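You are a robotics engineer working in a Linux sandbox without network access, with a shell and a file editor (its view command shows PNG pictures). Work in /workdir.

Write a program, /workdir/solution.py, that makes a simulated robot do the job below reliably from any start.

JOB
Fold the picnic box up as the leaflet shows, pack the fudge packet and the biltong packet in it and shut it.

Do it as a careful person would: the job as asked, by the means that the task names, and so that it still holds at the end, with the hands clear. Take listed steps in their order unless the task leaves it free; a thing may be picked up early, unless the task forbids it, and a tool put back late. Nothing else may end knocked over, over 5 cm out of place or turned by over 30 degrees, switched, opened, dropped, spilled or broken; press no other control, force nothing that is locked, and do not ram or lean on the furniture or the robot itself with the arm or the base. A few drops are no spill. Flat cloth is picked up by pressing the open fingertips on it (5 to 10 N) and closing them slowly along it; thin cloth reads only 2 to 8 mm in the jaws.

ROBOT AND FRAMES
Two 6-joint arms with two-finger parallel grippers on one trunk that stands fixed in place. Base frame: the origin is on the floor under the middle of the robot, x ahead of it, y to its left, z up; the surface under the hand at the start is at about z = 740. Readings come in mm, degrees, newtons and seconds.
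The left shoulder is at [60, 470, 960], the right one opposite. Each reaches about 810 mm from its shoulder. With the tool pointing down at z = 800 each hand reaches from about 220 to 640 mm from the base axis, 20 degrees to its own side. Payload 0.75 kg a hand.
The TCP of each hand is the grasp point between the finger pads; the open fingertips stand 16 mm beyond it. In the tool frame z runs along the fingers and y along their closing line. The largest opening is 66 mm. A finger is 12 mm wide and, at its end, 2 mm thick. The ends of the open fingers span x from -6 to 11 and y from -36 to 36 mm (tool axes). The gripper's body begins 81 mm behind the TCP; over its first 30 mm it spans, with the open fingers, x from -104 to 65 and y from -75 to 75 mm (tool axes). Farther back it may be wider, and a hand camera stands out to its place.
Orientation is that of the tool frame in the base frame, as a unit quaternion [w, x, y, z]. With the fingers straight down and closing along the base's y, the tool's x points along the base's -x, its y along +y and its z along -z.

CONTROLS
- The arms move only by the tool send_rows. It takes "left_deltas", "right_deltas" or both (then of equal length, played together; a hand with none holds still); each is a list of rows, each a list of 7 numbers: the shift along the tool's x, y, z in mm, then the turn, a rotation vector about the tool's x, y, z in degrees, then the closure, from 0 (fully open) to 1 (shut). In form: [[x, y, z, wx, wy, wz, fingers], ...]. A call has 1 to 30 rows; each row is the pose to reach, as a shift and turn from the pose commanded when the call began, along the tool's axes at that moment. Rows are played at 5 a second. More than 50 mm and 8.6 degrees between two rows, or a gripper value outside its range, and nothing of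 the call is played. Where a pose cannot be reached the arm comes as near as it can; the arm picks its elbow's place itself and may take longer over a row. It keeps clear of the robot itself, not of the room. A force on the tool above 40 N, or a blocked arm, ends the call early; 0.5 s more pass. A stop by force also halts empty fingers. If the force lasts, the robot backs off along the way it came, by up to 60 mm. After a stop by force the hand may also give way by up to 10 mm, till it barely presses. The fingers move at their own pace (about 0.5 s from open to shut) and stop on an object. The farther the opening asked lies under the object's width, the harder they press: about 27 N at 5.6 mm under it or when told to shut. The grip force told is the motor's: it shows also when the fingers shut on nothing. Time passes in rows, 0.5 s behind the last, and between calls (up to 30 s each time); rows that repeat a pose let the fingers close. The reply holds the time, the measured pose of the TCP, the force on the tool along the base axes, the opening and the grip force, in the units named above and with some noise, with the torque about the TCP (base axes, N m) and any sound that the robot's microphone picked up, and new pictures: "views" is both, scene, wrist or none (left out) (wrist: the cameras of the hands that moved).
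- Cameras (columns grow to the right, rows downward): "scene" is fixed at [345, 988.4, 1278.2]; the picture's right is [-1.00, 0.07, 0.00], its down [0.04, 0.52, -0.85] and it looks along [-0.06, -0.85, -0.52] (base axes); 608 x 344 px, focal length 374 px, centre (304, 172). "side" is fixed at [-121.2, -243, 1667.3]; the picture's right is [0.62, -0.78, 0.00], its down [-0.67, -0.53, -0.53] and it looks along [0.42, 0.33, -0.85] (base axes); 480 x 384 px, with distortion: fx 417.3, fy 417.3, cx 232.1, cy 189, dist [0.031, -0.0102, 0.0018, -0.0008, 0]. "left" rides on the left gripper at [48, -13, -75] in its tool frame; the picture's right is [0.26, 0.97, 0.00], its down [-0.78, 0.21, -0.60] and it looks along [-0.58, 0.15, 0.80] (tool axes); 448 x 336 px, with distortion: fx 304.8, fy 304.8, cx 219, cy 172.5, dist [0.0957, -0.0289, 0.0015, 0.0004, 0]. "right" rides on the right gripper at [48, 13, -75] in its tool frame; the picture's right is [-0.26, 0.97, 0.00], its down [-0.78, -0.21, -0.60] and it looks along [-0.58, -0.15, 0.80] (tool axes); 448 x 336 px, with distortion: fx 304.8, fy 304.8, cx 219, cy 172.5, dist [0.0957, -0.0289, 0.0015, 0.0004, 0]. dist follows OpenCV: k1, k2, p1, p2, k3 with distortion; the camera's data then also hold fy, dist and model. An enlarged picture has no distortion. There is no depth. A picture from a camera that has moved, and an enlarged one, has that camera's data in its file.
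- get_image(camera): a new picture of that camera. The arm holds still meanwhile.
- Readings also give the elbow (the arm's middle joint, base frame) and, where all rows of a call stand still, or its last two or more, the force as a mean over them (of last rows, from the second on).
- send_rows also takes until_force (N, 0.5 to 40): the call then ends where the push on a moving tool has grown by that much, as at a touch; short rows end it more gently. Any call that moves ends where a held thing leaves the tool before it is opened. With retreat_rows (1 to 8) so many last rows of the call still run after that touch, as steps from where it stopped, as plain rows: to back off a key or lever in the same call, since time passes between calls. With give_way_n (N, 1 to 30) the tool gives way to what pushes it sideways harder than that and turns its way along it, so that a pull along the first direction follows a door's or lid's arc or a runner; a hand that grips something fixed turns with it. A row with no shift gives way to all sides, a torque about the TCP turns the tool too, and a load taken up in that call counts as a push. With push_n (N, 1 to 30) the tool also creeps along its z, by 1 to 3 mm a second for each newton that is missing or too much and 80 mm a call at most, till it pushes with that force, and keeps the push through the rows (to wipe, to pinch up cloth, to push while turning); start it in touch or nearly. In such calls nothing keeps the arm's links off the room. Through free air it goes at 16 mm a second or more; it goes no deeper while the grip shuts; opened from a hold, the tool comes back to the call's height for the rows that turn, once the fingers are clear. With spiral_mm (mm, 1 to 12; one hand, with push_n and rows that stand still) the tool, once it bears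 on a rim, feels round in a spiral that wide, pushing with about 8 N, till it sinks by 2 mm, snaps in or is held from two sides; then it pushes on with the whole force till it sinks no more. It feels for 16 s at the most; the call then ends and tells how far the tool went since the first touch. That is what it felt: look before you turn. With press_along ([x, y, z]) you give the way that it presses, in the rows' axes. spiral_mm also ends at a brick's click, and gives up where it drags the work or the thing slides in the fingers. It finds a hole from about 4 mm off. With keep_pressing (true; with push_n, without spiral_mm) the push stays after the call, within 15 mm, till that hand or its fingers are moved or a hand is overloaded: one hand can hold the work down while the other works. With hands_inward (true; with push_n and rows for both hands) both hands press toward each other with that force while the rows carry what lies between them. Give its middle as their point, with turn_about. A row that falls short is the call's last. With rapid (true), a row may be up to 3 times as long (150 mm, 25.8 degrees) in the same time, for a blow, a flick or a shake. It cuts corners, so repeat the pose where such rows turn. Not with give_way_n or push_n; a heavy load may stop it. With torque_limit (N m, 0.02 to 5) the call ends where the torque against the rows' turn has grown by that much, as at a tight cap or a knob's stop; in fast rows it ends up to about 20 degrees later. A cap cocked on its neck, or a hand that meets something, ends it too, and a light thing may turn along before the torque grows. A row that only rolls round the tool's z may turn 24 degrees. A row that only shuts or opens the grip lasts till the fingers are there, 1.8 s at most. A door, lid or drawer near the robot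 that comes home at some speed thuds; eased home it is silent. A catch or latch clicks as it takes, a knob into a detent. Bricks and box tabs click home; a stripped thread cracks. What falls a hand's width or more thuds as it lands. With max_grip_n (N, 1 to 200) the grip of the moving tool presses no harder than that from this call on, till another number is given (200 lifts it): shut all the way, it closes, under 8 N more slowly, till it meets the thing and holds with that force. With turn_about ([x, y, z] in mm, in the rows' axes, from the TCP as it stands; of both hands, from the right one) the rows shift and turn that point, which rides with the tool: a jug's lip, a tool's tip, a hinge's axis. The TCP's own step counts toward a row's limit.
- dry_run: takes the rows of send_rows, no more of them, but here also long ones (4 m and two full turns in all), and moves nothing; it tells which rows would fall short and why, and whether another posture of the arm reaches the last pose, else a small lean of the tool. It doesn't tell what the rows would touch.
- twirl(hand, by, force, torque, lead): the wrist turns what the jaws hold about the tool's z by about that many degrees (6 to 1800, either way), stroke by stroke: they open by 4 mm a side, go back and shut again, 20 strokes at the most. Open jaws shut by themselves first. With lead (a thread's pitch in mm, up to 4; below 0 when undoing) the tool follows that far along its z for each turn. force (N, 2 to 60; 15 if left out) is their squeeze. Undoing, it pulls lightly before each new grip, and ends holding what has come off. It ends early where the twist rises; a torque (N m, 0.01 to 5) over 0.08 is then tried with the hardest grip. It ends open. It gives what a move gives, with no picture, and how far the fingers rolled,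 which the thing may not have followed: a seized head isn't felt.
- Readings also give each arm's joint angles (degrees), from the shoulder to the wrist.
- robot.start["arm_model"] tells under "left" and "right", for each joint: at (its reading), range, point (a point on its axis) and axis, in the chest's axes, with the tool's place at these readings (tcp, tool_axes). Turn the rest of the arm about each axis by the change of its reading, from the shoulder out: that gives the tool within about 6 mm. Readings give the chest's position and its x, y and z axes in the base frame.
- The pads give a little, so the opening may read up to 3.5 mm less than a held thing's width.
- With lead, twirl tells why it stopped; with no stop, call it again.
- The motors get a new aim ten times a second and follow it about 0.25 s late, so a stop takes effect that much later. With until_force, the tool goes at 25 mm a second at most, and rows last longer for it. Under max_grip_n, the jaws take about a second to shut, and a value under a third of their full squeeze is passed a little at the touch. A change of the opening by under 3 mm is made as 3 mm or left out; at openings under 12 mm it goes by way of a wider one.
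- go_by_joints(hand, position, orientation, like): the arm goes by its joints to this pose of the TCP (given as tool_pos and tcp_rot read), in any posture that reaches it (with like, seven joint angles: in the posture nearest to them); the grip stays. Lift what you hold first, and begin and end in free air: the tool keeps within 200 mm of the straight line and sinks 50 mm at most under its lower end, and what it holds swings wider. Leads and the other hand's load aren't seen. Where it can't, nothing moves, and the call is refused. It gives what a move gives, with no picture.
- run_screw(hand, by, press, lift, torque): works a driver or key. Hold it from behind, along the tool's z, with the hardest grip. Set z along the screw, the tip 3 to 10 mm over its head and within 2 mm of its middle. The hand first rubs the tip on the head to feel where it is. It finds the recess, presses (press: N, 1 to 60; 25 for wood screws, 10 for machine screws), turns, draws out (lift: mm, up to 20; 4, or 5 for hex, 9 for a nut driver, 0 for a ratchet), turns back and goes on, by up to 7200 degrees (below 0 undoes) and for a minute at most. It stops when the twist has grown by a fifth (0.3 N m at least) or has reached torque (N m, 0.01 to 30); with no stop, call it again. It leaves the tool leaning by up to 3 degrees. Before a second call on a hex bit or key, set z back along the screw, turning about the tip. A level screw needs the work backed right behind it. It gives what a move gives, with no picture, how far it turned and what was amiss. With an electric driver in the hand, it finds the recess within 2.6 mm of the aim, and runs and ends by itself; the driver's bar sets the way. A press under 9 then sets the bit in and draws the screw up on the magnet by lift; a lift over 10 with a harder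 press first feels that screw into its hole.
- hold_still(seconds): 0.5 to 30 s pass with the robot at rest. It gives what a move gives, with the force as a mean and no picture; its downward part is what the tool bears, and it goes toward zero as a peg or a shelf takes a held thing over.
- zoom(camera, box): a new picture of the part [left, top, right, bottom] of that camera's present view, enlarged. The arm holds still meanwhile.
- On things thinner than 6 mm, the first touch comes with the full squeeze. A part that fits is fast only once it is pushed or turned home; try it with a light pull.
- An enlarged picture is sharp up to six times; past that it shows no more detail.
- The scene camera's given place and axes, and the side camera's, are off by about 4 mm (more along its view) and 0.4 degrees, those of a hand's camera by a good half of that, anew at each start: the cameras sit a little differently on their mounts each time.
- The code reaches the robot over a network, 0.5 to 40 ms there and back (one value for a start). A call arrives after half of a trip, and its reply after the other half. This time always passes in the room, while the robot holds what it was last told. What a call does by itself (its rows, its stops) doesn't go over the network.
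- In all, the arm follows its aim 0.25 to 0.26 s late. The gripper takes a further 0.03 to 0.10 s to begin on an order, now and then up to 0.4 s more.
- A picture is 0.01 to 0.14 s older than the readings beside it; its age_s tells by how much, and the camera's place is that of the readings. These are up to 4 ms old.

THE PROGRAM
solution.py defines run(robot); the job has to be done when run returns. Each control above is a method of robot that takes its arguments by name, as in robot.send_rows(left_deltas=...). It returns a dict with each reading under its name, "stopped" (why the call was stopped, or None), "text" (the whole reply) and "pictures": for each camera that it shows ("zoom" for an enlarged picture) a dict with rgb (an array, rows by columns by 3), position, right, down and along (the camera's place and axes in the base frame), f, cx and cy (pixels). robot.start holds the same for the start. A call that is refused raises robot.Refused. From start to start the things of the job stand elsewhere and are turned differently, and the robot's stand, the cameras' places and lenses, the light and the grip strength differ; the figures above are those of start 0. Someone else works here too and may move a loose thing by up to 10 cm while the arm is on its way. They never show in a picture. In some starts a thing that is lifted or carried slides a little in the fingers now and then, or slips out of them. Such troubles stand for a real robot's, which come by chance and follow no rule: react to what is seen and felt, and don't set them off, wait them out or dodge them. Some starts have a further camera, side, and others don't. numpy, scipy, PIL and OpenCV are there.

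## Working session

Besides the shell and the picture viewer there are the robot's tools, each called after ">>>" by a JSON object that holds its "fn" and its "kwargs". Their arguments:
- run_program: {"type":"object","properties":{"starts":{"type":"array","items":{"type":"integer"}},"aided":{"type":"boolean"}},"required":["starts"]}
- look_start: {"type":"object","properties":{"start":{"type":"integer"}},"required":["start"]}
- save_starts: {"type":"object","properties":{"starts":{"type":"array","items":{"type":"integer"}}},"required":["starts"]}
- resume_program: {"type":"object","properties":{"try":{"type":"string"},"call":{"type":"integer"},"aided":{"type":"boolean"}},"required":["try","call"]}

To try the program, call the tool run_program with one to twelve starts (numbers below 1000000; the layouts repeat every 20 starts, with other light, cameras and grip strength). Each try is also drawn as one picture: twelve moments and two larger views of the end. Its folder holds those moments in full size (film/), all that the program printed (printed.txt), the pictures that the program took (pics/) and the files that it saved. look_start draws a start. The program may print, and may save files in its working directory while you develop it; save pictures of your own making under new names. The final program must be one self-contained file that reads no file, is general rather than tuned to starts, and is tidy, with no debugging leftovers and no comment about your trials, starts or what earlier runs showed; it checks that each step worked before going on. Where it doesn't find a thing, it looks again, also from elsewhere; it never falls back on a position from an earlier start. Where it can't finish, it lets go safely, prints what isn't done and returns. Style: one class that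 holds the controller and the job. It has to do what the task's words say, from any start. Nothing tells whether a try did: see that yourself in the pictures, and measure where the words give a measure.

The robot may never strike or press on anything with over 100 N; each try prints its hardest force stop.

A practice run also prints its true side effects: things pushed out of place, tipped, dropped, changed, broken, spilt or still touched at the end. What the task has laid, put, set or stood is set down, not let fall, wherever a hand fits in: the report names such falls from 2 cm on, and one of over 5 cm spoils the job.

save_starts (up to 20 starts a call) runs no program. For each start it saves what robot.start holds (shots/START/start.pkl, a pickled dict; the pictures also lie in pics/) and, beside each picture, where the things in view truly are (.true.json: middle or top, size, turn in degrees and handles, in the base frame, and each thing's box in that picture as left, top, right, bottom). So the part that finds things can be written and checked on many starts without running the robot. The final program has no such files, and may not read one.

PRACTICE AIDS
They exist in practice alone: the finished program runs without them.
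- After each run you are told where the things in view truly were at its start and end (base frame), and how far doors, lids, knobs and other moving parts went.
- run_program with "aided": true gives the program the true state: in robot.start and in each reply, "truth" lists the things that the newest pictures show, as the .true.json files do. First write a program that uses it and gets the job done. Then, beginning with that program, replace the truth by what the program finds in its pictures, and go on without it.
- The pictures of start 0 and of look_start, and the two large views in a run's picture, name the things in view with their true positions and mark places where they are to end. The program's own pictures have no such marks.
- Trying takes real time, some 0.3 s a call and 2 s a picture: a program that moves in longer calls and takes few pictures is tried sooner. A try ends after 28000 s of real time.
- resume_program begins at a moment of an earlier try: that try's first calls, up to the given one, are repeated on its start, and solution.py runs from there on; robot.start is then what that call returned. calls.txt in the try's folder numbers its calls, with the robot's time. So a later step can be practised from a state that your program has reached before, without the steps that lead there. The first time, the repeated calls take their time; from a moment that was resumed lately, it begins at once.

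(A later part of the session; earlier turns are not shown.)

```bash
cd /workdir; cat src/p6.py
```

```text
    # ---- Moving the box ----

    def clearance(self, box, poses):
        """How many mm these hand poses, and the box itself, have to spare with the box at this place.

        A pose is an arm, a fingertip's place in the box frame, the tool's lean, roll and turn, the opening and the finger.
        """
        panels = self.panels(box, self.folds)
        corners = np.vstack(panels)
        spare = [(self.leaflet_x + LEAFLET_LEAN * (corners[:, 2] - TABLE) - corners[:, 0]).min() - 3, panels[0][:, 0].min() - self.edge_x + 10]
        for arm, place, angles, gap, finger in poses:
            point = self.at(*place, box)
            spare += [self.room_at(arm, point, self.tool(*angles, box), finger, gap)] + [point[0] - self.edge_x - 8] * (place[2] < 4)
        return min(spare)

    def best_place(self, lowest, poses):
        """The place of the box, with a y of at least this, that leaves the most room for these poses."""
        def merit(box):
            return min(self.clearance(box, poses), 15) - 0.2 * abs(box[2]) - 0.015 * norm(box[:2] - self.box[:2])

        best = max((vec(x, lowest + y, 2) for x in range(270, 460, 20) for y in range(0, 81, 20)), key=merit)
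        for step in vec((10, 10, 3), (5, 5, 2), (3, 3, 2), (2, 2, 1)):
            places = [best + step * signs for signs in product((-1, 0, 1), repeat=3)]
            best = max((box for box in places if box[1] >= lowest), key=merit)
        return best

    def station(self, lowest, poses, watch):
        """See that the box lies square, not beyond this y, and so that the hands have room for these poses."""
        for _ in range(4):
            spare = self.clearance(self.box, poses)
            placed = lowest - 6 < self.box[1] < lowest + 100 and abs(self.box[2]) < 10
            if placed and spare >= 5:
                return
            goal = self.best_place(lowest, poses)
            self.note("station", self.box, spare, goal, self.clearance(goal, poses))  # dbg
            if placed and spare >= max(self.clearance(goal, poses) - 3, -1):
                return
            (self.slide if self.locked() else self.drag)(goal)
            self.look(watch)
        if abs(self.box[1] - goal[1]) > 25 or self.clearance(self.box, poses) < -4:
            raise RuntimeError("the box is not where the hands have room")

    def drag(self, goal):
        """Press two fingertips on the blank and draw it over the table."""
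        grips, down = [], -12 * UP
        for arm, places in zip(self.arms, ((125, 200), (-125, -175) if self.folds["front wall"] < 3 else (-50,))):
            options = [(arm, (u, v, CARD), (-arm.side * lean, 0, 0), 0, 0) for u in (0, 40, -40) for v in places for lean in (20, 32, 44)]
            grips.append(max(options, key=lambda grip: min(6, *(self.room_at(arm, self.at(*grip[1], box), self.tool(*grip[2], (0, 0, 0)))
                                                                for box in (self.box, goal)))))
        self.hop(*[(arm, self.at(*place) + 11 * UP, self.tool(*angles, (0, 0, 0)), 0, 0) for arm, place, angles, _, _ in grips])
        self.play(*[(arm, self.line(arm, [to(self.at(*place)), to(force=down)], mm=5)) for arm, place, *_ in grips])
        tips = lambda: np.array([(*self.tip_pose(arm, 0, self.read_joints(arm))[0][:2], TABLE + CARD) for arm in self.arms])
        ends = (tips() - self.at(0, 0, 0)) @ rz(goal[2] - self.box[2]).T + self.at(0, 0, 0, goal)
        for pull in (3.6, 4.6, 5.6, 6.6, 7.6):
            now = tips()
            error = np.linalg.norm(ends - now, axis=1).max()
            if error < 2.2:
                break
            (x0, y0, _), (x1, y1, _) = now[0] - now[1], ends[0] - ends[1]
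            turn, count = atan2(x0 * y1 - y0 * x1, x0 * x1 + y0 * y1), math.ceil(error / 12) + 1
            way = np.array([now.mean(0) + (ends - now).mean(0) * s + (now - now.mean(0)) @ rz(turn * s).T for s in np.linspace(0, 1, count + 1)])
            pulls = np.diff(way, axis=0) * count / error * 1.5
            pulls *= pull / np.maximum(1, np.linalg.norm(pulls, axis=2, keepdims=True))
            self.play(*[(arm, self.line(arm, [to(point, force=down + force) for point, force in zip(way[1:, i], pulls[:, i])], newtons=20))
                        for i, arm in enumerate(self.arms)])
        self.play(*[(arm, self.line(arm, [to(tip, force=down), to(force=NONE), to(tip + 12 * UP)], newtons=6)) for arm, tip in zip(self.arms, tips())])
        self.box = goal

    def slide(self, goal):
        """Take the finished tray by its front wall and slide it over the table."""
        arm = self.right
        self.hop((arm, self.at(0, -88, 26), self.tool(), 36, 0))
        self.play((arm, self.still(arm, 6, 0)), max_grip_n=14)
        self.check_grip(arm, 6, 14, "the front wall")
        self.move(arm, to(self.at(0, -88, 26, goal), self.tool(box=goal)), mm=12)
        self.settle(arm)
        self.box = goal
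        self.play((arm, self.still(arm, 2, 33)))
        self.play((arm, self.still(arm)), max_grip_n=200)

    def check_grip(self, arm, low, high, thing):
        if not low < self.reading[arm.name + "_finger_gap"] < high:
            raise RuntimeError(f"{thing} is not between the fingers")

    def hold(self, arm, place, angles, force):
        """Press the box on the table with shut fingers."""
        self.hop((arm, self.at(*place) + 11 * UP, self.tool(*angles), 0, 0))
        self.move(arm, to(self.at(*place)), to(force=force), mm=5)

    # ---- Folding ----

    def stroke(self, arm, finger, arc, outward, length, rest, top, push):
        """Push a fingertip against a panel's edge and carry the edge up to an angle. Tells whether it kept it."""
        edge = arc(rest, length)
        under = min(edge[2] - TABLE, 9)
        height = edge[2] - TABLE - under
        start, on_table = arc(0, length + 8) + height * UP, UP * (height < 0.5)
        self.move(arm, to(start + 3 * UP), to(start, force=-3 * on_table), finger=finger, mm=5)
        self.move(arm, to(edge - under * UP, force=-push / 2 * outward - 2 * on_table), to(force=-push * outward - 2 * on_table),
                  to(force=-push * outward), finger=finger, mm=3, newtons=3)
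        self.note("engaged", arm, finger)  # dbg
        self.move(arm, *[to(arc(angle, length) - under * UP, force=-np.interp(angle, (22, 40), (push, min(push, 5))) * outward)
                         for angle in np.linspace(rest + 3, top, int((top - rest) / 6) + 1)], finger=finger)
        self.note("stroke", arm, finger, rest, top, push)  # dbg
        return self.reading[arm.name + "_grasp_force"] > 0.7

    def prise(self, arm, finger, arc, outward, length, rest, pushes):
        """Bend a flat panel up so that its edge stays off the table. Tells whether that was felt to work."""
        for push in pushes:
            kept = self.stroke(arm, finger, arc, outward, length, rest, 40, push)
            self.move(arm, to(arc(24, length), force=-2 * outward), to(arc(12, length + 4), force=NONE), to(arc(0, length + 10) + 10 * UP),
                      finger=finger, mm=8, newtons=3)
            self.note("released")  # dbg
            if kept:
                return True
        return False

    def fold_over(self, name, arm, k, crease, length, gap, top):
        """Raise a side or a wing, k toward u, and bend it over to an angle from which it springs back upright."""
        outward, finger, rest = self.way(k, 0), -k * arm.side, self.folds[name]
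        arc, rotation = self.arc(*crease, outward), self.tool(0, 4 * k if k > 0 else -2.5, 90 * arm.side)
        pressing = lambda angle: UP * cos(angle) - outward * sin(angle)
        if rest > 50:
            self.hop((arm, arc(rest - 20, length - 10) + 4 * outward, rotation, 42, finger))
        else:
            self.hop((arm, arc(0, length + 8) + 9 * UP, rotation, gap, finger))
            if rest < 8 and not self.prise(arm, finger, arc, outward, length, 0, (9, 9, 11, 7)):
                raise RuntimeError(f"the {name} slips off the finger")
            self.stroke(arm, finger, arc, outward, length, rest if rest >= 8 else 12, 60, 5)
        aims = [to(arc(angle, length - 10), gap=opening, force=-4 * outward) for angle, opening in ((72, 50), (85, 42), (100, 34), (112, 26))
                if angle > rest - 15]
        forces = (4.5, 5, 6, 8, 11, 14, 16) if "side" in name else (3.5, 4, 4.5, 5, 5.5, 6, 7)
        aims += [to(arc(angle, length - 10), gap=18, force=force * pressing(angle))
                 for angle, force in zip((122, 133, 139, 145, 150, 155, 160), forces) if angle <= top]
        self.move(arm, *aims, finger=finger)
        force = norm(arm.force)
        for _ in range(4):
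            high = self.tip_pose(arm, finger, self.read_joints(arm))[0][2] - arc(top, length - 10)[2]
            self.note("high", high, force)  # dbg
            if high < 2:
                break
            force += 3 if "side" in name else 1.5
            self.move(arm, to(arc(top, length - 10), force=force * pressing(top)), finger=finger)
        self.call("hold_still", seconds=4)
        self.note("over", arm, finger)  # dbg
        self.move(arm, *[to(arc(angle, length - 10), gap=opening, force=force * pressing(angle))
                         for angle, opening, force in ((145, 20, 5), (135, 22, 3), (120, 26, 1), (105, 34, 0), (92, 42, 0), (80, 44, 0))], finger=finger)
        if "side" in name:
            self.move(arm, *[to(self.at(u * k, crease[1], z)) for u, z in ((88, 44), (80, 48), (80, 85))], finger=-finger, mm=9)
        return -6 < high < 5

    def side_poses(self, k):
        worker, holder = self.arms[::k]
        v = 50 * worker.side
        return [(holder, (-25 * k, v / 10, CARD), (37 * k, 0, 90 * holder.side), 0, 0),
                (worker, (147.7 * k, v, 0), (0, 4 if k > 0 else -2.5, 90 * worker.side), 58 if k > 0 else 66, -1)
                if self.folds[f"{FAR_NEAR[k]} side"] <= 50 else (worker, (110 * k, v, 38), (0, 4 if k > 0 else -2.5, 90 * worker.side), 42, -1)]

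    def fold_side(self, k, top):
        name, poses = f"{FAR_NEAR[k]} side", self.side_poses(k)
        self.station(TRAY_Y, poses, WATCH_TRAY)
        (holder, place, angles, _, _), (worker, (_, v, _), _, gap, _) = poses
        self.expected = {name: 91 if top > 155 else 84, **{f"{FAR_NEAR[k]} {end} ear": -40 if top > 155 else -8 for end in ("front", "back")}}
        self.hold(holder, place, angles, self.way(4 * k, 0, -20))
        if self.fold_over(name, worker, k, (86.5 * k, v), 53.2, gap, top) and top > 155:
            self.creased.add(name)
        self.rise(worker)

    def fold_ear(self, k, end):
        """Sweep an ear inward with one finger, bend it on with the other and pinch it flat against its side."""
        name = f"{FAR_NEAR[k]} {'back' if end > 0 else 'front'} ear"
        worker, holder = self.arms[::end]
        lean, outer = -end * (32 if (k, end) == (1, -1) else 20), -k * end
        u = np.clip(99 - 32 * math.tan(math.radians(min(self.folds[name], 0))), 112, 132)
        held, first = (holder, (0, -20 * end, CARD), (32 * end, 0, 0), 0, 0), (lean, 5 if k > 0 else -1, 90 * end)
        self.station(TRAY_Y, [held, (worker, (u * k, 120 * end, 15), first, 60, outer), (worker, (85 * k, 54 * end, 24), (lean, 0, 90 * end), 0, 0)],
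                     WATCH_TRAY)
        self.expected = {name: 98, f"{FAR_NEAR[k]} side": 91}
        self.hold(*held[:3], -18 * UP)
        at = lambda u, v, z: self.at(u * k, v * end, z)
        self.hop((worker, at(u, 120, 62), self.tool(*first), 60, outer))
        self.move(worker, to(at(u, 120, 15)), finger=outer, mm=12)
        rows = self.line(worker, [to(at(106, 123, 15), gap=45), to(at(88, 126, 15)), to(at(75, 122, 15)), to(at(64, 113, 16)),
                                  to(at(57, 100, 18), self.tool(lean, 0, 90 * end)), to(at(55, 84, 22)), *[to(gap=gap) for gap in (34, 23, 13, 13)]], outer, 9)
        self.play((worker, rows))
        self.move(worker, *[to(at(u, v, 24), gap=gap) for u, v, gap in (
            (45, 92, 13), (48, 100, 13), (50, 104, 26), (51, 105, 40), (52, 105, 54), (52, 105, 66), (52, 103, 66), (51, 97, 66),
            (49, 88, 66), (48, 78, 66), (48, 66, 66), (50, 54, 66))], finger=-outer)
        self.move(worker, *[to(at(85, 54, 24), gap=gap) for gap in (53, 40, 26, 13, 0, 0, 0, 0, 0)])
        pinched = 5 < self.reading[worker.name + "_finger_gap"] < 14
        self.note("pinched", worker, 0)  # dbg
        self.move(worker, *[to(at(88, 54, z), gap=gap) for gap, z in ((14, 24), (22, 24), (30, 28), (38, 34), (44, 44), (44, 58), (44, 74), (44, 90))],
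                  finger=outer)
        if pinched:
            self.creased.add(name)

    def fold_front(self):
        """Take the front wall one step further: off the table, up, or over the ears until its tabs click."""
        arm, outward = self.right, self.way(0, -1)
        held = (self.left, (0, 40, CARD), (-35, 0, 0), 0, 0)
        if self.folds["front wall"] < 20:
            self.station(TRAY_Y, [held, (arm, (0, -211, 0), (15, 0, 0), 50, -1), (arm, (0, -92, 15), (-12, 0, 0), 30, -1)], WATCH_FRONT)
        outward = self.way(0, -1)
        arc, wall = self.arc(0, -91.5, outward), self.folds["front wall"]
        rest = wall + (self.folds["wall top"] + self.folds["inner wall"]) / 2
        self.hold(*held[:3], self.way(0, -3 * (wall < 20), -18))
        if wall < 20 and rest < 3:
            self.expected = {"front wall": 5}
            self.hop((arm, arc(0, 119) + 9 * UP, self.tool(15), 50, -1))
            self.prise(arm, -1, arc, outward, 111, 0, (7, 9))
        elif wall < 20:
            self.expected = {"front wall": 30, "wall top": 2, "inner wall": 1}
            under = 111 - 0.5 * (arc(rest, 111)[2] - TABLE - 3)
            self.hop((arm, arc(0, 121) + 9 * UP, self.tool(28), 50, -1))
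            self.move(arm, to(arc(0, 121) + 3 * UP), to(arc(0, under) + 2 * UP, force=-2.5 * outward), finger=-1, mm=6)
            self.move(arm, *[to(arc(angle, radius), self.tool(lean), force=-2 * outward) for angle, radius, lean in (
                (8, under - 4, 30), (18, under - 8, 35), (30, 92, 40), (45, 88, 45), (60, 86, 45), (72, 86, 45))], finger=-1, mm=14)
            self.note("scooped", arm, -1)  # dbg
            self.move(arm, to(arc(50, 95), force=NONE), to(arc(30, 110)), to(arc(20, 142)), finger=-1, mm=20)
        else:
            self.expected = {"front wall": 90, "wall top": 82, "inner wall": 98}
            self.roll_front(arc, outward, wall)

    def roll_front(self, arc, outward, wall):
        """One finger keeps the front wall upright while the other bends its top over and the inner wall down."""
        arm, inside = self.right, lambda v, z: self.at(0, v - 91.5, z + CARD / 2)
        under = lambda angle: arc(angle, 111) - (outward * cos(59) + UP * sin(59)) * 28 if angle < 59 else arc(angle, 83 + (angle - 59) * 0.3)
        if self.folds["wall top"] + self.folds["inner wall"] < 30:
            self.hop((arm, arc(0, 142) + UP * (under(wall)[2] - TABLE), self.tool(45), 0, 1))
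            self.move(arm, to(under(wall) + 10 * outward), to(under(wall), force=-2 * outward), finger=1, mm=10)
            self.move(arm, *[to(under(angle), gap=np.clip((angle - 45) * 1.4, 0, 50)) for angle in np.linspace(wall + 5, 88, 9)], finger=1)
            first = 0
        else:
            self.hop((arm, arc(wall - 25, 40) + 40 * outward, self.tool(45), WIDEST, -1))
            self.move(arm, to(arc(wall - 10, 40), force=-2 * outward), to(inside(-11, 42)), finger=-1, mm=8)
            first = 4
        self.note("up", arm, 1)  # dbg
        spans = ((-32, 58, 3, 93, 3, 0), (-26, 56, 10, 93, 4, 1), (-20, 52, 18, 90, 3, 1), (-14, 47, 26, 85, 2, 1), (-11, 42, 33, 79, 1, 1),
                 (-9, 36, 39, 71, 1, 2), (-7, 30, 43, 62, 1, 2), (-6, 25, 45, 54, 1, 3), (-5, 21, 45, 46, 1, 4), (-4, 18, 43, 37, 1, 4),
                 (-3, 16, 39, 29, 1, 3), (-2, 15, 34, 23, 2, 2), (-2, 15, 29, 18, 3, 1), (-2, 15, 25, 15.5, 3, 0))
        for part in (spans[first:5], spans[5:8], spans[8:11], spans[11:]):
            self.move(arm, *[to(inside(v, z), self.tool(atan2(far_z - z, far_v - v)), min(WIDEST, math.hypot(far_v - v, far_z - z)), -push * outward - press * UP)
                             for v, z, far_v, far_z, push, press in part], finger=-1)
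            self.note("roll", arm, -1)  # dbg
        self.move(arm, *[to(inside(v, 15), self.tool(lean), gap, -2 * outward) for v, lean, gap in ((-5.9, -6, 28.6), (-9.8, -12, 32.2))], finger=-1)
        self.move(arm, *[to(inside(-9.8 + 9.8 * share, 15), self.tool(12 * share - 12), gap, 4 * UP - 2 * outward) for share, gap in (
            (0, 22), (0.1, 18), (0.25, 14), (0.4, 11), (0.6, 7.5), (0.8, 7.5), (1, 7.5), (1, 7.5))], finger=-1)
        self.note("pinch", arm, -1)  # dbg
        for press in (12, 20, 26):
            if not self.clicked:
                self.move(arm, to(inside(3.4, 13), self.tool(), force=-2 * outward - press * UP))
                self.note("pressed", arm, 0, press, self.clicked)  # dbg
        self.move(arm, to(force=-2 * outward))
        self.play((arm, self.still(arm, 2, 26)))

    def locked(self):
        return self.clicked and self.folds["front wall"] > 80

    def lid_edge_height(self):
        return self.panels(self.box, self.folds)[-1][:, 2].min() - TABLE

    def grip_flap(self):
        """Take the lid by its flap: from above if that stands up, else by getting a finger under it. Tells the flap's angle."""
        arm, outward, arc = self.left, self.way(0, 1), self.arc(0, 144.7, self.way(0, 1))
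        wall, lid, flap = (self.folds[name] for name in ("back wall", "lid", "flap"))
        if flap > 30:
            point, rotation = self.flap_pose(wall, lid, flap)[:2]
            self.hop((arm, point - 45 * rotation[:, 2], rotation, 36, 0))
            self.move(arm, to(point), mm=10)
            self.play((arm, self.still(arm, 4, 0)))
        else:
            rest = 1.24 * wall + lid + 0.2 * flap
            self.hop((arm, arc(0, 225) + 9 * UP, self.tool(-15), 50, 1))
            if rest < 2:
                if not self.prise(arm, 1, arc, outward, 216.8, 0, (4, 5)):
                    raise RuntimeError("the lid slips off the finger")
                rest = 5
            self.move(arm, to(arc(0, 229) + 3 * UP, self.tool(-28)), to(arc(0, 217 - 98 * sin(min(rest, 12))) + 2 * UP, force=-1.5 * outward),
                      finger=1, mm=8)
            self.move(arm, *[to(arc(angle, radius), self.tool(lean), force=NONE) for angle, radius, lean in (
                (8, 208, -35), (14, 204, -42), (24, 198, -48), (36, 190, -52)) if angle > min(rest, 30)], finger=1, mm=14)
            self.move(arm, *[to(arc(36, 190), gap=gap) for gap in (38, 26, 14, 4, 0, 0, 0)], finger=1)
        self.note("flap gripped", arm, 0)  # dbg
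        self.check_grip(arm, 1, 8, "the flap")
        return flap if flap > 30 else 0

    def flap_pose(self, wall, lid, flap, pull=0):
        """The waypoint at which the fingers, holding the flap, set these three folds."""
        slope = wall + lid + flap
        return to(self.on_lid(wall, lid, 173.4) + 16 * self.way(0, cos(slope), sin(slope)), self.tool(slope - 90),
                  force=pull * self.way(0, cos(wall + lid), sin(wall + lid)))

    def fold_back(self):
        """Stand the back wall up by pulling at the flap, and on the way down bend the flap in."""
        arm, pose, held = self.left, self.flap_pose, (self.right, (0, 58, CARD), (33, 0, 0), 0, 0)
        self.station(WING_Y, [held, (arm, (0, 370, 0), (-15, 0, 0), 50, 1)], WATCH_LID)
        self.expected = {"back wall": 11, "lid": 10, "flap": 65}
        self.hold(*held[:3], -18 * UP)
        flap = self.grip_flap()
        self.move(arm, *[pose(wall, lid, share * flap, pull) for wall, lid, share, pull in (
            (0, 37, 0.8, 0), (10, 32, 0.6, 4), (25, 22, 0.4, 5), (45, 10, 0.2, 4), (70, 4, 0, 3), (90, 0, 0, 2))], mm=22)
        self.call("hold_still", seconds=1)
        self.note("back up", arm, 0)  # dbg
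        self.move(arm, pose(60, 5, 35), pose(35, 8, 75), pose(12, 5, 105), pose(8, 4, 130))
        self.call("hold_still", seconds=2)
        self.note("flap", arm, 0)  # dbg
        self.check_grip(arm, 1, 10, "the flap")
        self.move(arm, pose(20, 6, 95), pose(33, 10, 66))
        self.play((arm, self.still(arm, 2, 33)))
        point, rotation = self.tip_pose(arm)
        self.move(arm, to(point - 55 * rotation[:, 2]))
        self.creased.add("back wall")

    def fold_wing(self, k):
        """One hand presses the lid flat while the other folds a wing."""
        name, gap = f"{FAR_NEAR[k]} wing", 50 if k > 0 else 62
        self.station(WING_Y, [(self.right, (0, 205, CARD), (37, 0, -90), 0, 0), (self.left, (134.7 * k, 245, 0), (0, 4 if k > 0 else -2.5, 90), gap, -k)],
                     WATCH_LID)
        wall, lid = self.folds["back wall"], self.folds["lid"]
        self.expected = {name: 95, "back wall": 1, "lid": 2}
        self.hop((self.right, self.on_lid(wall, lid, 60, -22), self.tool(37, 0, -90), 0, 0))
        self.move(self.right, *[to(self.on_lid(wall * s, lid * s, 60, -CARD / 2)) for s in np.linspace(1, 0, 6)], to(force=self.way(4 * k, 0, -20)), mm=12)
        self.fold_over(name, self.left, k, (82.2 * k, 245), 44.5, gap, 164)
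        self.rise(self.left)

    def raise_lid(self):
        """Swing the lid up and over until it stands ajar, while the other hand backs the front wall."""
        arm, wall, lid = self.left, self.folds["back wall"], self.folds["lid"]
        self.hop((self.right, self.at(0, -108, 30), self.tool(45), 0, 0))
        self.move(self.right, to(self.at(0, -95, 30)), mm=6)
        edge = self.on_lid(wall, lid, 173.4, CARD / 2)
        path = [(max(angle, wall), max(bend, lid), along, lean) for angle, bend, along, lean in (
            (28, 12, 150, -60), (45, 10, 130, -70), (62, 12, 95, -70), (76, 14, 60, -66), (84, 16, 46, -62)) if angle > min(wall, 80)]
        if wall + lid < 40:
            drop = min(45, edge[2] - TABLE - 3)
            self.hop((arm, edge + self.way(0, 30, -drop), self.tool(-42), 0, 0))
            self.move(arm, to(edge + self.way(0, -0.42 * drop, -drop)), mm=10)
            path.insert(0, (wall, lid, 169 - 0.42 * drop, -48))
        else:
            point = self.on_lid(wall, lid, path[0][2], 4)
            self.hop((arm, point + self.way(0, 30 + max(0, (edge - point) @ self.way(0, 1))), self.tool(path[0][3]), 0, 0))
            self.move(arm, to(point), mm=12)
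        self.move(arm, *[to(self.on_lid(angle, bend, along, 2.5), self.tool(lean)) for angle, bend, along, lean in path], mm=20)
        self.note("lid up", arm, 0)  # dbg
        self.move(arm, *[to(self.on_lid(angle, np.clip(lid, bend, 62), 44, 2), self.tool(lean), gap, self.way(0, -push))
                         for angle, bend, gap, lean, push in (
            (86, 18, 14, -60, 1), (88, 20, 28, -60, 1), (89, 23, 42, -60, 1.5), (90, 26, 54, -60, 1.5), (90, 30, 63, -59, 2),
            (91, 35, 63, -59, 2), (91, 40, 63, -59, 2), (91, 45, 63, -59, 2), (91, 50, 62, -56, 2), (91, 55, 62, -53, 2),
            (91, 59, 61, -51, 2), (91, 62, 61, -49, 2), (91, 62, 61, -49, 0))], finger=-1)
        self.note("ajar", arm, -1)  # dbg

    def tuck_flap(self):
        """One finger lowers the lid while the other bends the flap back and leads it in behind the front wall."""
        arm = self.right
        lid = lambda angle, along=132: self.on_lid(90, angle, along, CARD / 2)
        flap = lambda angle, bend, along: (self.on_lid(90, angle, 173.4) + along * self.way(0, -sin(angle + bend), cos(angle + bend))
                                           + CARD / 2 * self.way(0, cos(angle + bend), sin(angle + bend)))

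        def span(pairs, force=NONE):
            aims = [(back, (back - front) @ self.way(0, 1), (back - front)[2]) for back, front in pairs]
            self.move(arm, *[to(back, self.tool(atan2(up, ahead)), min(WIDEST, math.hypot(up, ahead)), force) for back, ahead, up in aims], finger=1)

        self.move(arm, to(self.at(0, -135, 34)), to(self.at(0, -145, 110), self.tool(30)))
        self.move(arm, to(self.at(0, -58, 190), self.tool(5), WIDEST), to(lid(44, 142), self.tool(-5)), finger=1)
        span([(lid(angle, 142), flap(angle, 40, 31)) for angle in (48, 52, 55, 58, 60, 61, 61)])
        self.note("on lid", arm, 1)  # dbg
        self.move(self.left, to(force=self.way(0, -2)))
        span([(lid(first, along), flap(second, bend, reach)) for first, along, second, bend, reach in (
            (61, 142, 61, 48, 31), (61, 142, 61.5, 58, 31), (61, 141, 62, 68, 31), (61, 140, 62.5, 78, 31), (61.5, 138, 63, 88, 31),
            (62, 136, 64, 98, 32), (62.5, 134, 65, 107, 33), (63, 132, 66, 115, 34), (64, 132, 67, 123, 35), (65, 132, 68, 127, 35))])
        self.note("flap bent", arm, 1)  # dbg
        span([(lid(angle), self.at(0, v, z)) for angle, v, z in ((68, -60, 79), (72, -62, 72), (75, -64, 66), (77, -66, 63), (79, -69, 62), (81, -73, 61))])
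        self.note("flap in", arm, 1)  # dbg
        self.move(self.left, to(force=NONE))
        span([(lid(angle), self.at(0, v, z)) for angle, v, z in ((82, -80, 63), (83, -88, 64), (84, -96, 64), (86, -103, 63), (88, -104, 60))])
        span([(lid(90), lid(90, 196))] * 3, -3 * UP)
        self.note("lid pressed", arm, 1)  # dbg

    def shut_lid(self):
        self.station(PACKING_Y, [(self.right, (0, -95, 30), (45, 0, 0), 0, 0), (self.left, (0, 340, 20), (-42, 0, 0), 0, 0)], WATCH_BOX)
        self.expected = {"back wall": 90, "lid": 92, "flap": 88}
        self.raise_lid()
        self.tuck_flap()
        point = self.tip_pose(self.left)[0]
        self.move(self.left, to(point + self.way(0, 40, 40)), to(point + self.way(0, 80, 120)))
```

```bash
cd /workdir; cat src/p7.py; cat dev/devjob.py; cat dev/build; cat dev/l2; cat dev/ed.py
```

```text
    # ---- The packets ----

    def grasp_for(self, pick, put):
        """The tool's rotations, leaning as little as can be, that take a packet at one pose and set it down at another."""
        points = [vec(*pose[:2], TABLE + 6) for pose in (pick, put)]
        for pitch, roll in sorted(product((0, 12, -12, 24, -24), (0, 6, -6, 12, -12, 18, -18)), key=lambda o: abs(o[0]) + 3 * abs(o[1])):
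            options = []
            for point, pose, tilt in zip(points, (pick, put), (roll, 0)):
                rotations = [rz(pose[2] + flip) @ ry(pitch) @ rx(tilt) @ DOWN for flip in (0, 180)]
                options.append([(self.row(self.right, point, rotation, 0)[0][5], rotation) for rotation in rotations
                                if all(self.room_at(self.right, point + z * UP, rotation) > 4 for z in (0, 70))])
            for (first, taking), (last, setting) in sorted(product(*options), key=lambda pair: abs(pair[0][0] - pair[1][0])):
                if abs(first - last) < 170 and np.trace(taking.T @ setting) > -0.7:
                    return taking, setting
        return None

    @staticmethod
    def overlap(pose, size, other, other_size):
        """Whether two rectangles on the table, each given by its pose and size, overlap."""
        rectangles = [(tuple(p[:2].tolist()), tuple(float(side) for side in s[:2]), float(p[2])) for p, s in ((pose, size), (other, other_size))]
        return cv2.rotatedRectangleIntersection(*rectangles)[0] != cv2.INTERSECT_NONE

    def crowds(self, name, pose, other):
        """Whether the other packet, at that pose, leaves the fingers no room round this one."""
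        other_size = next(size for key, size in PACKETS.items() if key != name)
        return self.overlap(pose, (PACKETS[name][0] + 16, 96), other, other_size)

    def carry(self, name, put, floor, height):
        """Pick a packet up, carry it this high and set it down at a pose, on a floor this high."""
        arm, width = self.right, PACKETS[name][1]
        for _ in range(4):
            aimed = self.packets[name]
            rotations = self.grasp_for(aimed, put)
            if not rotations:
                raise RuntimeError(f"the {name} packet is out of reach")
            self.hop((arm, vec(*aimed[:2], TABLE + 60), rotations[0], WIDEST, 0))
            view = self.view_of(arm, self.call("get_image", camera=arm.name)["pictures"][arm.name])
            if not self.find_packet(name, [view], 40):
                self.seek_packet(name)
            elif norm(self.packets[name] - aimed) < 8:
                break
        else:
            raise RuntimeError(f"the {name} packet is not under the hand")
        pick, low = self.packets[name], TABLE + 6 + 30 * abs(rotations[0][2, 1])
        self.move(arm, to(vec(*pick[:2], low + 28), rz(pick[2] - aimed[2]) @ rotations[0]), mm=10)
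        self.settle(arm)
        self.move(arm, to(vec(*pick[:2], low)), mm=8)
        self.play((arm, self.still(arm, 8, 0)), max_grip_n=PACKET_GRIP)
        self.note("gripped", arm, 0)  # dbg
        self.landing = low
        for aim in (to(vec(*pick[:2], low + height), force=UP), to(vec(*put[:2], low + height), rotations[1])):
            self.check_grip(arm, width - 6, width + 12, f"the {name} packet")
            self.move(arm, aim, mm=15)
        self.settle(arm)
        self.check_grip(arm, width - 6, width + 6, f"the {name} packet")
        self.note("carried", arm, 0)  # dbg
        self.move(arm, to(vec(*put[:2], low + floor + 6)), to(vec(*put[:2], low + floor - 1), force=NONE), mm=8)
        self.note("set down", arm, 0)  # dbg
        self.packets[name], self.landing = put, None
        self.play((arm, self.still(arm, 3, width + 10)))
        self.move(arm, to(vec(*put[:2], TABLE + 90)), mm=15, max_grip_n=200)

    def in_the_way(self):
        return [name for name, pose in self.packets.items() if self.packet_corners(name, pose)[0][:, 1].max() > PARKING_Y]

    def parking_spots(self, name, other):
        """The free places for a packet beyond the box's working area, the nearest first."""
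        blank = cv2.minAreaRect(((np.vstack(self.panels(self.box, self.folds)) - self.at(0, 0, 0)) @ rz(self.box[2]))[:, :2].astype(np.float32))
        blank_pose = vec(*self.at(*blank[0], 0)[:2], self.box[2] + blank[2])
        spots = []
        for x, y, yaw in product(range(280, 520, 10), range(0, 160, 8), (0, 90)):
            half = np.abs(rz(yaw) @ PACKETS[name]) / 2
            spot = vec(x, PARKING_Y - half[1] - 5 - y, yaw)
            if (self.edge_x + 8 < x - half[0] and x + half[0] < self.leaflet_x - 15 and spot[1] - half[1] > self.end_y - 6
                    and not self.crowds(name, spot, other) and not self.overlap(spot, PACKETS[name] + 16, blank_pose, blank[1])):
                spots.append(spot)
        return sorted(spots, key=lambda spot: norm(spot[:2] - self.packets[name][:2]) + 4 * max(0, 12 - (PARKING_Y - spot[1] - PACKETS[name][1] / 2))
                      + 40 * abs(sin(spot[2] - self.packets[name][2])))

    def park(self):
        """Move one packet out of the box's working area, so that the other can still follow."""
        blocking, packed = self.in_the_way(), vec(390, PACKING_Y, 90)
        for name in blocking:
            other = next(key for key in PACKETS if key != name)
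            for spot in self.parking_spots(name, self.packets[other])[:60]:
                if ((other not in blocking or len(self.parking_spots(other, spot)) > 1)
                        and self.grasp_for(self.packets[name], spot) and self.grasp_for(spot, packed)):
                    return self.carry(name, spot, 0, 30)
        raise RuntimeError("there is no room to put a packet aside")

    def place_for(self, name):
        return vec(*self.at(PACKET_PLACES[name], 0, 0)[:2], self.box[2] + 90)

    def packed(self, name):
        """Whether a packet lies in the box, clear of the walls and of the place of one that is still to come."""
        corners = (self.packet_corners(name, self.packets[name])[0] - self.at(0, 0, 0)) @ rz(self.box[2])
        waiting = list(PACKETS)[list(PACKETS).index(name) + 1:]
        return (np.abs(corners[:, :2]) < 74).all() and not any(self.crowds(key, self.place_for(key), self.packets[name]) for key in waiting)

    def pack(self, name):
        self.look(WATCH_BOX)
        self.station(PACKING_Y, [(self.right, (u, 0, 9), (12, 0, -90), 0, 0) for u in PACKET_PLACES.values()], WATCH_BOX)
        self.carry(name, self.place_for(name), CARD, 68)

    # ---- The job ----

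    def back_off(self):
        """Set down what is carried, let go and lift both hands clear."""
        for arm in self.arms:
            self.relax(arm)
            point, rotation = self.tip_pose(arm)
            carrying = arm is self.right and self.landing and self.reading["right_finger_gap"] > 35
            self.move(arm, to(vec(*point[:2], self.landing + CARD) if carrying else point + 5 * UP), mm=6)
            self.play((arm, self.still(arm, 2, min(WIDEST, self.reading[arm.name + "_finger_gap"] + 14))))
            self.move(arm, to(self.tip_pose(arm)[0] - 30 * rotation[:, 2]), mm=10, max_grip_n=200)
        self.landing = None
        self.rise(*self.arms)

    def achieve(self, look, done, attempt, tries=4):
        """Look, and make attempts at a step for as long as it is not seen to be done."""
        trouble = "it does not stay as it should"
        for remaining in range(tries, -1, -1):
            look()
            if done():
                return
            try:
                if remaining:
                    attempt()
            except RuntimeError as error:
                self.note("trouble", str(error))  # dbg
                trouble = str(error)
                self.back_off()
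        raise RuntimeError(trouble)

    def steps(self):
        """The steps of the job, in the leaflet's order: a name, how to look, whether it is done, one attempt, and how many."""
        tray, front, lid, box = (partial(self.look, watch) for watch in (WATCH_TRAY, WATCH_FRONT, WATCH_LID, WATCH_BOX))
        folded = lambda name, angle: lambda: self.folds[name] > angle
        creased = lambda name, angle: lambda: name in self.creased and self.folds[name] > angle
        clear = "clear the working area", lambda: [self.seek_packet(name) for name in PACKETS], lambda: not self.in_the_way(), self.park, 6
        return [
            clear,
            ("bring the blank into reach", tray, lambda: len(self.surveys) > 1, self.recalibrate, 3),
            ("raise the far side", tray, folded("far side", 65), partial(self.fold_side, 1, 148), 5),
            *[(f"fold the {FAR_NEAR[k]} side", tray, creased(f"{FAR_NEAR[k]} side", 80), partial(self.fold_side, k, 162), 5) for k in (-1, 1)],
            *[(f"fold the {FAR_NEAR[k]} {name} ear", tray, creased(f"{FAR_NEAR[k]} {name} ear", 80), partial(self.fold_ear, k, end), 3)
              for k in (1, -1) for name, end in (("front", -1), ("back", 1))],
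            clear,
            ("roll the front wall over the ears", front, self.locked, self.fold_front, 12),
            ("fold the back wall and the flap", lid, creased("back wall", -5), self.fold_back, 5),
            clear,
            *[(f"fold the {FAR_NEAR[k]} wing", lid, folded(f"{FAR_NEAR[k]} wing", 90), partial(self.fold_wing, k), 5) for k in (1, -1)],
            ("lift the lid off the table", lid, lambda: self.lid_edge_height() > 25, self.fold_back, 3),
            *[(f"pack the {name} packet", partial(self.seek_packet, name), partial(self.packed, name), partial(self.pack, name), 5) for name in PACKETS],
            ("shut the lid", box, lambda: self.folds["back wall"] + self.folds["lid"] > 174, self.shut_lid, 4),
        ]

    def recalibrate(self):
        """Draw the blank to where it is folded, and calibrate once more there."""
        self.station(TRAY_Y, self.side_poses(1), WATCH_TRAY)
        if not self.calibrate(self.close_ups()):
            raise RuntimeError("the pictures of the blank do not agree")

    def run(self):
        steps = self.steps()
        try:
            for arm in self.arms:
                self.rezero(arm)
            self.survey()
            while steps:
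                self.note("step", steps[0][0])  # dbg
                self.achieve(*steps[0][1:])
                del steps[0]
            print("The box is folded, packed and shut.")
        except RuntimeError as error:
            self.note("gave up", str(error))  # dbg
            print(f"Stopped: {error}. Not done: {', '.join(dict.fromkeys(step[0] for step in steps))}.")
            try:
                self.back_off()
            except RuntimeError as error:
                print(f"The hands could not be lifted clear: {error}")


def run(robot):
    PicnicBoxJob(robot).run()

# ---------------- development wrapper ----------------
import pickle, time, traceback, base64, zlib
OVERRIDE = True
RESUME = None
STOP_AT = None
SHOTS = {"trouble", "gave up", "over", "pinched", "scooped", "up", "pinch", "flap gripped", "ajar", "flap bent", "flap in", "lid pressed", "set down"}
def true_name(n):
    n = n.replace("far ", "right ").replace("near ", "left ").replace(" wing", " lid wing")
    return "picnic box " + ("lid flap" if n == "flap" else n)
SHORT = {n: "".join(w[0] for w in n.split()) for n in PANELS} | {"far wing": "fwg", "near wing": "nwg", "flap": "fl"}
def fmt(x):
    if isinstance(x, np.ndarray): return "[" + " ".join(f"{v:.1f}" for v in x.ravel()) + "]"
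    if isinstance(x, (float, np.floating)): return f"{x:.1f}"
    if isinstance(x, (tuple, list)): return "(" + " ".join(fmt(v) for v in x) + ")"
    return str(x)
def angles(f): return " ".join(f"{SHORT[n]}:{a:.0f}" for n, a in f.items() if abs(a) > 1.5)
class Dev(PicnicBoxJob):
    def __init__(self, robot):
        self.out = open(globals().get("OUT", "out.txt"), "w"); self.log = []; self.truth = {}; self.fresh = set(); self.n = 0; self.gauge = vec(0, 0, 0); self.t0 = time.time(); self.done = 0; self.step_name = ""
        self.robot = robot
        if RESUME:
            self.__dict__.update(pickle.loads(zlib.decompress(base64.b64decode(RESUME)))); self.left, self.right = self.arms
        else: super().__init__(robot)
        self.absorb(robot.start)
    def absorb(self, r):
        self.fresh = set()
        for t in r.get("truth") or []:
            old = self.truth.get(t["name"])
            if old and "centre" in t and ("packet" in t["name"] or t["name"] == "picnic box") and norm(vec(*t["centre"]) - old["centre"]) > 6:
                self.say(f"      moved {t['name']} {old['centre']} {old['yaw']} -> {t['centre']} {t['yaw']} tilt {t['tilt']}")
            self.truth[t["name"]] = t; self.fresh.add(t["name"])
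    def say(self, *a): print(*a, file=self.out, flush=True)
    def call(self, control, **arguments):
        self.n += 1
        r = super().call(control, **arguments); self.absorb(r)
        if r.get("stopped"): self.say(f"[{self.n}] STOP", r["stopped"])
        if r.get("heard"): self.say(f"[{self.n}] heard", r["heard"])
        return r
    def gauged(self, p):
        return vec(*(rz(self.gauge[2]) @ vec(p[0] - 380, p[1] - 50, 0))[:2] + (380, 50) + self.gauge[:2], p[2] + self.gauge[2])
    def true_box(self, gauged=True):
        t = self.truth["picnic box"]; p = vec(*t["centre"][:2], t["yaw"])
        a, b = ("picnic box " + n for n in ("front wall", "back wall"))
        if {a, b} <= self.fresh and "pivot" in self.truth[a]:
            d = vec(*self.truth[b]["pivot"]) - self.truth[a]["pivot"]; p[2] = np.clip(atan2(-d[0], d[1]), p[2] - .5, p[2] + .5)
        return self.gauged(p) if gauged else p
    def true_folds(self): return {n: self.truth[true_name(n)]["now"] if true_name(n) in self.truth else 0. for n in self.folds}
    def shot(self, tag):
        if not self.truth or self.box is None: return
        if hasattr(self.robot, "snap"): return self.robot.shot(tag)
        cam = self.scene; ray = np.array([cam["right"], cam["down"], cam["along"]]) @ (self.at(0, 30, 50) - cam["position"]); u, v = self.project(cam, ray); r = 230 * cam["f"] / ray[2]
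        H, W = cam["shape"][:2]; box = [max(0, u - r), max(0, v - r * .7), min(W, u + r), min(H, v + r * .7)]
        try: rep = self.robot.zoom(camera="scene", box=[float(x) for x in box])
        except self.robot.Refused as e: return self.say("zoom refused", e)
        self.n += 1; self.absorb(rep)
        self.log.append(dict(kind="shot", n=self.n, tag=tag, step=self.step_name, jpg=cv2.imencode(".jpg", rep["pictures"]["zoom"]["rgb"][..., ::-1])[1]))
    def note(self, tag, *items):
        if tag in SHOTS: self.shot(tag)
        s = []
        if items and isinstance(items[0], SimpleNamespace):
            arm = items[0]; r = self.reading; g = r[arm.name + "_finger_gap"]; box = self.true_box() if self.truth else self.box
            p, R = self.true_pose(arm, self.read_joints(arm)); inv = lambda x: (x - self.at(0, 0, 0, box)) @ rz(box[2])
            s = [arm.name[0].upper(), "+", fmt(inv(p + R @ self.tip(1, g))), "-", fmt(inv(p + R @ self.tip(-1, g))), "err", fmt(self.tip_error(arm, items[1]) @ rz(box[2])), "F", fmt(vec(*r[arm.name + "_force"]) @ rz(box[2])), f"gap {g} gf {r[arm.name + '_grasp_force']}"]
            items = items[2:]
        if tag == "packet" and items[0] + " packet" in self.truth:
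            t = self.truth[items[0] + " packet"]; e = items[1] - self.gauged(vec(*t["centre"][:2], t["yaw"])); e[2] = (e[2] + 90) % 180 - 90; s = ["ERR", fmt(e), "z", t["centre"][2], "tilt", t["tilt"]]
        extra = ["|", angles(self.true_folds()), fmt(self.true_box() - self.box)] if self.truth and self.box is not None and tag not in ("fit", "missing", "packet", "calibrate", "engaged") else []
        self.say(f"[{self.n}] t={self.reading['time']:.0f}" + (f" real={time.time() - self.t0:.0f}" if tag == "step" else ""), tag.upper() if tag in ("step", "trouble", "gave up") else tag, *map(fmt, items), *s, *extra)
        if tag == "step":
            self.step_name = items[0]
            state = {k: v for k, v in self.__dict__.items() if k not in ("out", "log", "robot", "t0", "left", "right", "views", "surveys", "reading")}
            state.update(views=[], watched=None, reading={k: v for k, v in self.reading.items() if k != "pictures"},
                         surveys=[SimpleNamespace(box=S.box, sights=[SimpleNamespace(**{**vars(x), "view": SimpleNamespace(arm=x.view.arm, q=x.view.q)}) for x in S.sights]) for S in self.surveys])
            self.log.append(dict(kind="state", n=self.n, step=items[0], index=self.done, state=base64.b64encode(zlib.compress(pickle.dumps(state))).decode())); self.done += 1
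            if STOP_AT is not None and self.done > STOP_AT: raise KeyboardInterrupt
    def steps(self): return super().steps()[self.done:]
    def survey(self):
        if not RESUME: super().survey(); self.say("table", self.leaflet_x, self.edge_x, self.end_y)
    def rezero(self, arm):
        if not (RESUME and self.step_name and not self.log): super().rezero(arm)
    def view_of(self, arm, picture):
        view = super().view_of(arm, picture); view.index = len(self.log)
        self.log.append(dict(kind="view", n=self.n, step=self.step_name, arm=arm.name, q=view.q, fix=arm.fix.copy(), mount=arm.mount, green=arm.green, gap=self.reading[arm.name + "_finger_gap"],
                             lens={k: v for k, v in picture.items() if k != "rgb"}, png=cv2.imencode(".png", picture["rgb"])[1], truth=dict(self.truth), fresh=set(self.fresh), gauge=self.gauge.copy(),
                             box=self.box, folds=dict(self.folds), packets=dict(self.packets), table=(self.leaflet_x, self.edge_x, self.end_y), caller=traceback.extract_stack()[-2].name))
        return view
    def calibrate(self, views):
        ok = super().calibrate(views); self.log.append(dict(kind="calibrate", n=self.n, views=[v.index for v in views], ok=ok))
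        if ok and self.truth:
            self.gauge = vec(0, 0, 0); self.gauge[2] = self.box[2] - self.true_box()[2]; self.gauge[:2] = (self.box - self.true_box())[:2]
        self.say("calibrated", ok, "gauge", fmt(self.gauge), "L", fmt(self.left.fix), "R", fmt(self.right.fix))
        return ok
    def read_box(self, views):
        entry = dict(kind="look", n=self.n, step=self.step_name, views=[v.index for v in views], box=self.box, folds=dict(self.folds), expected=dict(self.expected), clicked=self.clicked, creased=set(self.creased)); self.log.append(entry)
        ok = super().read_box(views); entry.update(ok=ok, got=(self.box, dict(self.folds)))
        if self.truth:
            box, folds = self.true_box(), self.true_folds(); entry.update(true=(box, folds), fresh=set(self.fresh)); e = self.box - box; d = {n: self.folds[n] - folds[n] for n in folds}
            bad = ok and (norm(e[:2]) > 5 or abs(e[2]) > 2 or max(abs(x) - 8 * ("ear" in n) for n, x in d.items()) > 12)
            self.say(f"[{self.n}] look", "BAD" if bad else "ok" if ok else "FAILED", fmt(self.box), "err", fmt(e), angles({n: x for n, x in d.items() if abs(x) > 2.5}) if ok else "", "| true", angles(folds))
            if bad and OVERRIDE: self.box, self.folds = (box if norm(e[:2]) > 5 or abs(e[2]) > 2 else self.box), {n: folds[n] if abs(d[n]) > 12 else self.folds[n] for n in folds}
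        else: self.say(f"[{self.n}] look", ok, fmt(self.box), angles(self.folds))
        return ok
    def look(self, watch):
        try: super().look(watch)
        except RuntimeError as e:
            if not (OVERRIDE and self.truth and "made out" in str(e)): raise
            self.say("OVERRIDE"); self.box, self.folds, self.expected, self.watched = self.true_box(), self.true_folds(), {}, watch
def run(robot):
    job = Dev(robot)
    if not RESUME and "scene" in robot.start["pictures"]:
        cam = robot.start["pictures"]["scene"]; job.scene = {k: v for k, v in cam.items() if k != "rgb"} | {"shape": cam["rgb"].shape}
    try: job.run()
    except KeyboardInterrupt: pass
    except Exception: traceback.print_exc(file=job.out)
    finally:
        if job.truth:
            job.shot("end"); b = job.true_box(False)
            job.say("END", f"t={job.reading['time']:.0f} real={time.time() - job.t0:.0f}", angles(job.true_folds()), *[fmt((vec(*job.truth[n + ' packet']['centre']) - job.at(0, 0, 0, b)) @ rz(b[2])) for n in PACKETS if n + ' packet' in job.truth])
        else: job.say("END", f"t={job.reading['time']:.0f} real={time.time() - job.t0:.0f}")
        job.out.flush(); pickle.dump(job.log, open(globals().get("LOG", "log.pkl"), "wb"))
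    return job
#!/usr/bin/env python3
# build final | dev [NAME=VALUE ...] [resume RUN INDEX]
import sys,re,pickle,glob,py_compile
def source(dev):
    s=''.join(open(f).read().rstrip('\n')+'\n\n' for f in sorted(glob.glob('/workdir/src/p?.py'))).rstrip('\n')+'\n'
    if dev: return s+open('/workdir/dev/devjob.py').read()
    return ''.join(l for l in s.splitlines(True) if not l.rstrip().endswith('# dbg'))
if __name__=='__main__':
    a=sys.argv[2:]; s=source(sys.argv[1]=='dev')
    if 'resume' in a:
        i=a.index('resume'); e=next(e for e in pickle.load(open(f'/workdir/runs/{a[i+1]}/log.pkl','rb')) if e['kind']=='state' and e['index']==int(a[i+2])); s+=f'RESUME={e["state"]!r}\n'; print('resume at call',e['n'],e['step']); del a[i:i+3]
    s+=''.join(x+'\n' for x in a)
    open('/workdir/solution.py','w').write(s); py_compile.compile('/workdir/solution.py',doraise=True); print(len(s.splitlines()),'lines')
#!/usr/bin/env python3
# l2 TAG 'Sim2 args' [NAME=VALUE...] [resume TAG INDEX] : whole job on the replica
import os; os.environ['OMP_NUM_THREADS']=os.environ['OPENBLAS_NUM_THREADS']='1'
import sys,time,pickle; sys.path.insert(0,'/workdir/dev')
from sim2 import *
from importlib.machinery import SourceFileLoader
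cv2.setNumThreads(1); os.makedirs('/tmp/l',exist_ok=True)
tag=sys.argv[1]; a=sys.argv[3:]; G={'OUT':f'/tmp/l/{tag}.txt','LOG':f'/tmp/l/{tag}.pkl','__name__':'job'}
src=SourceFileLoader('b','/workdir/dev/build').load_module().source(True); open(f'/tmp/l/{tag}.py','w').write(src); exec(compile(src,f'/tmp/l/{tag}.py','exec'),G)
if 'resume' in a:
    i=a.index('resume'); e=next(e for e in pickle.load(open(f'/tmp/l/{a[i+1]}.pkl','rb')) if e['kind']=='state' and e['index']==int(a[i+2])); G['RESUME']=e['state']; rb=pickle.load(open(f'/tmp/l/{a[i+1]}.{a[i+2]}.sim','rb')); rb.film=[]; rb.hits={}; rb.near={}; del a[i:i+3]
else: rb=eval(f'Sim2({sys.argv[2]})')
G['rb']=rb
for x in a: exec(x,G)
note=G['Dev'].note
def note2(self,t,*items):
    if t=='step': pickle.dump(rb,open(f'/tmp/l/{tag}.{self.done}.sim','wb'))
    note(self,t,*items)
G['Dev'].note=note2
t0=time.time(); J=G['run'](rb)
J.say(f'{time.time()-t0:.0f}s real, {rb.d.time:.0f}s sim, peak {rb.peak:.0f}',{'|'.join(k):float(v) for k,v in rb.hits.items() if any(w in k[0]+k[1] for w in ('rail','mount','cam','wrist','fore','upper','shelf','leaflet')) or ('finger' in k[0] and 'finger' in k[1] and k[0][0]!=k[1][0]) or ('packet' in k[0]+k[1] and 'table' not in k)}); J.say('near',getattr(rb,'near',0)); rb.save(6,f'/tmp/l/{tag}.png')
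import glob
def rep(a,b,n=1):
    hits=[(f,open(f).read()) for f in sorted(glob.glob('/workdir/src/p?.py'))+['/workdir/dev/devjob.py']]
    c=sum(s.count(a) for f,s in hits); assert c==n,(c,a)
    for f,s in hits:
        if a in s: open(f,'w').write(s.replace(a,b))
def cut(a,b,new):
    "replace from a up to (not including) b"
    hits=[(f,s) for f in sorted(glob.glob('/workdir/src/p?.py')) for s in [open(f).read()] if a in s]; assert len(hits)==1 and hits[0][1].count(a)==1,a
    f,s=hits[0]; i=s.index(a); j=s.index(b,i+1) if b else len(s); open(f,'w').write(s[:i]+new+s[j:])
```

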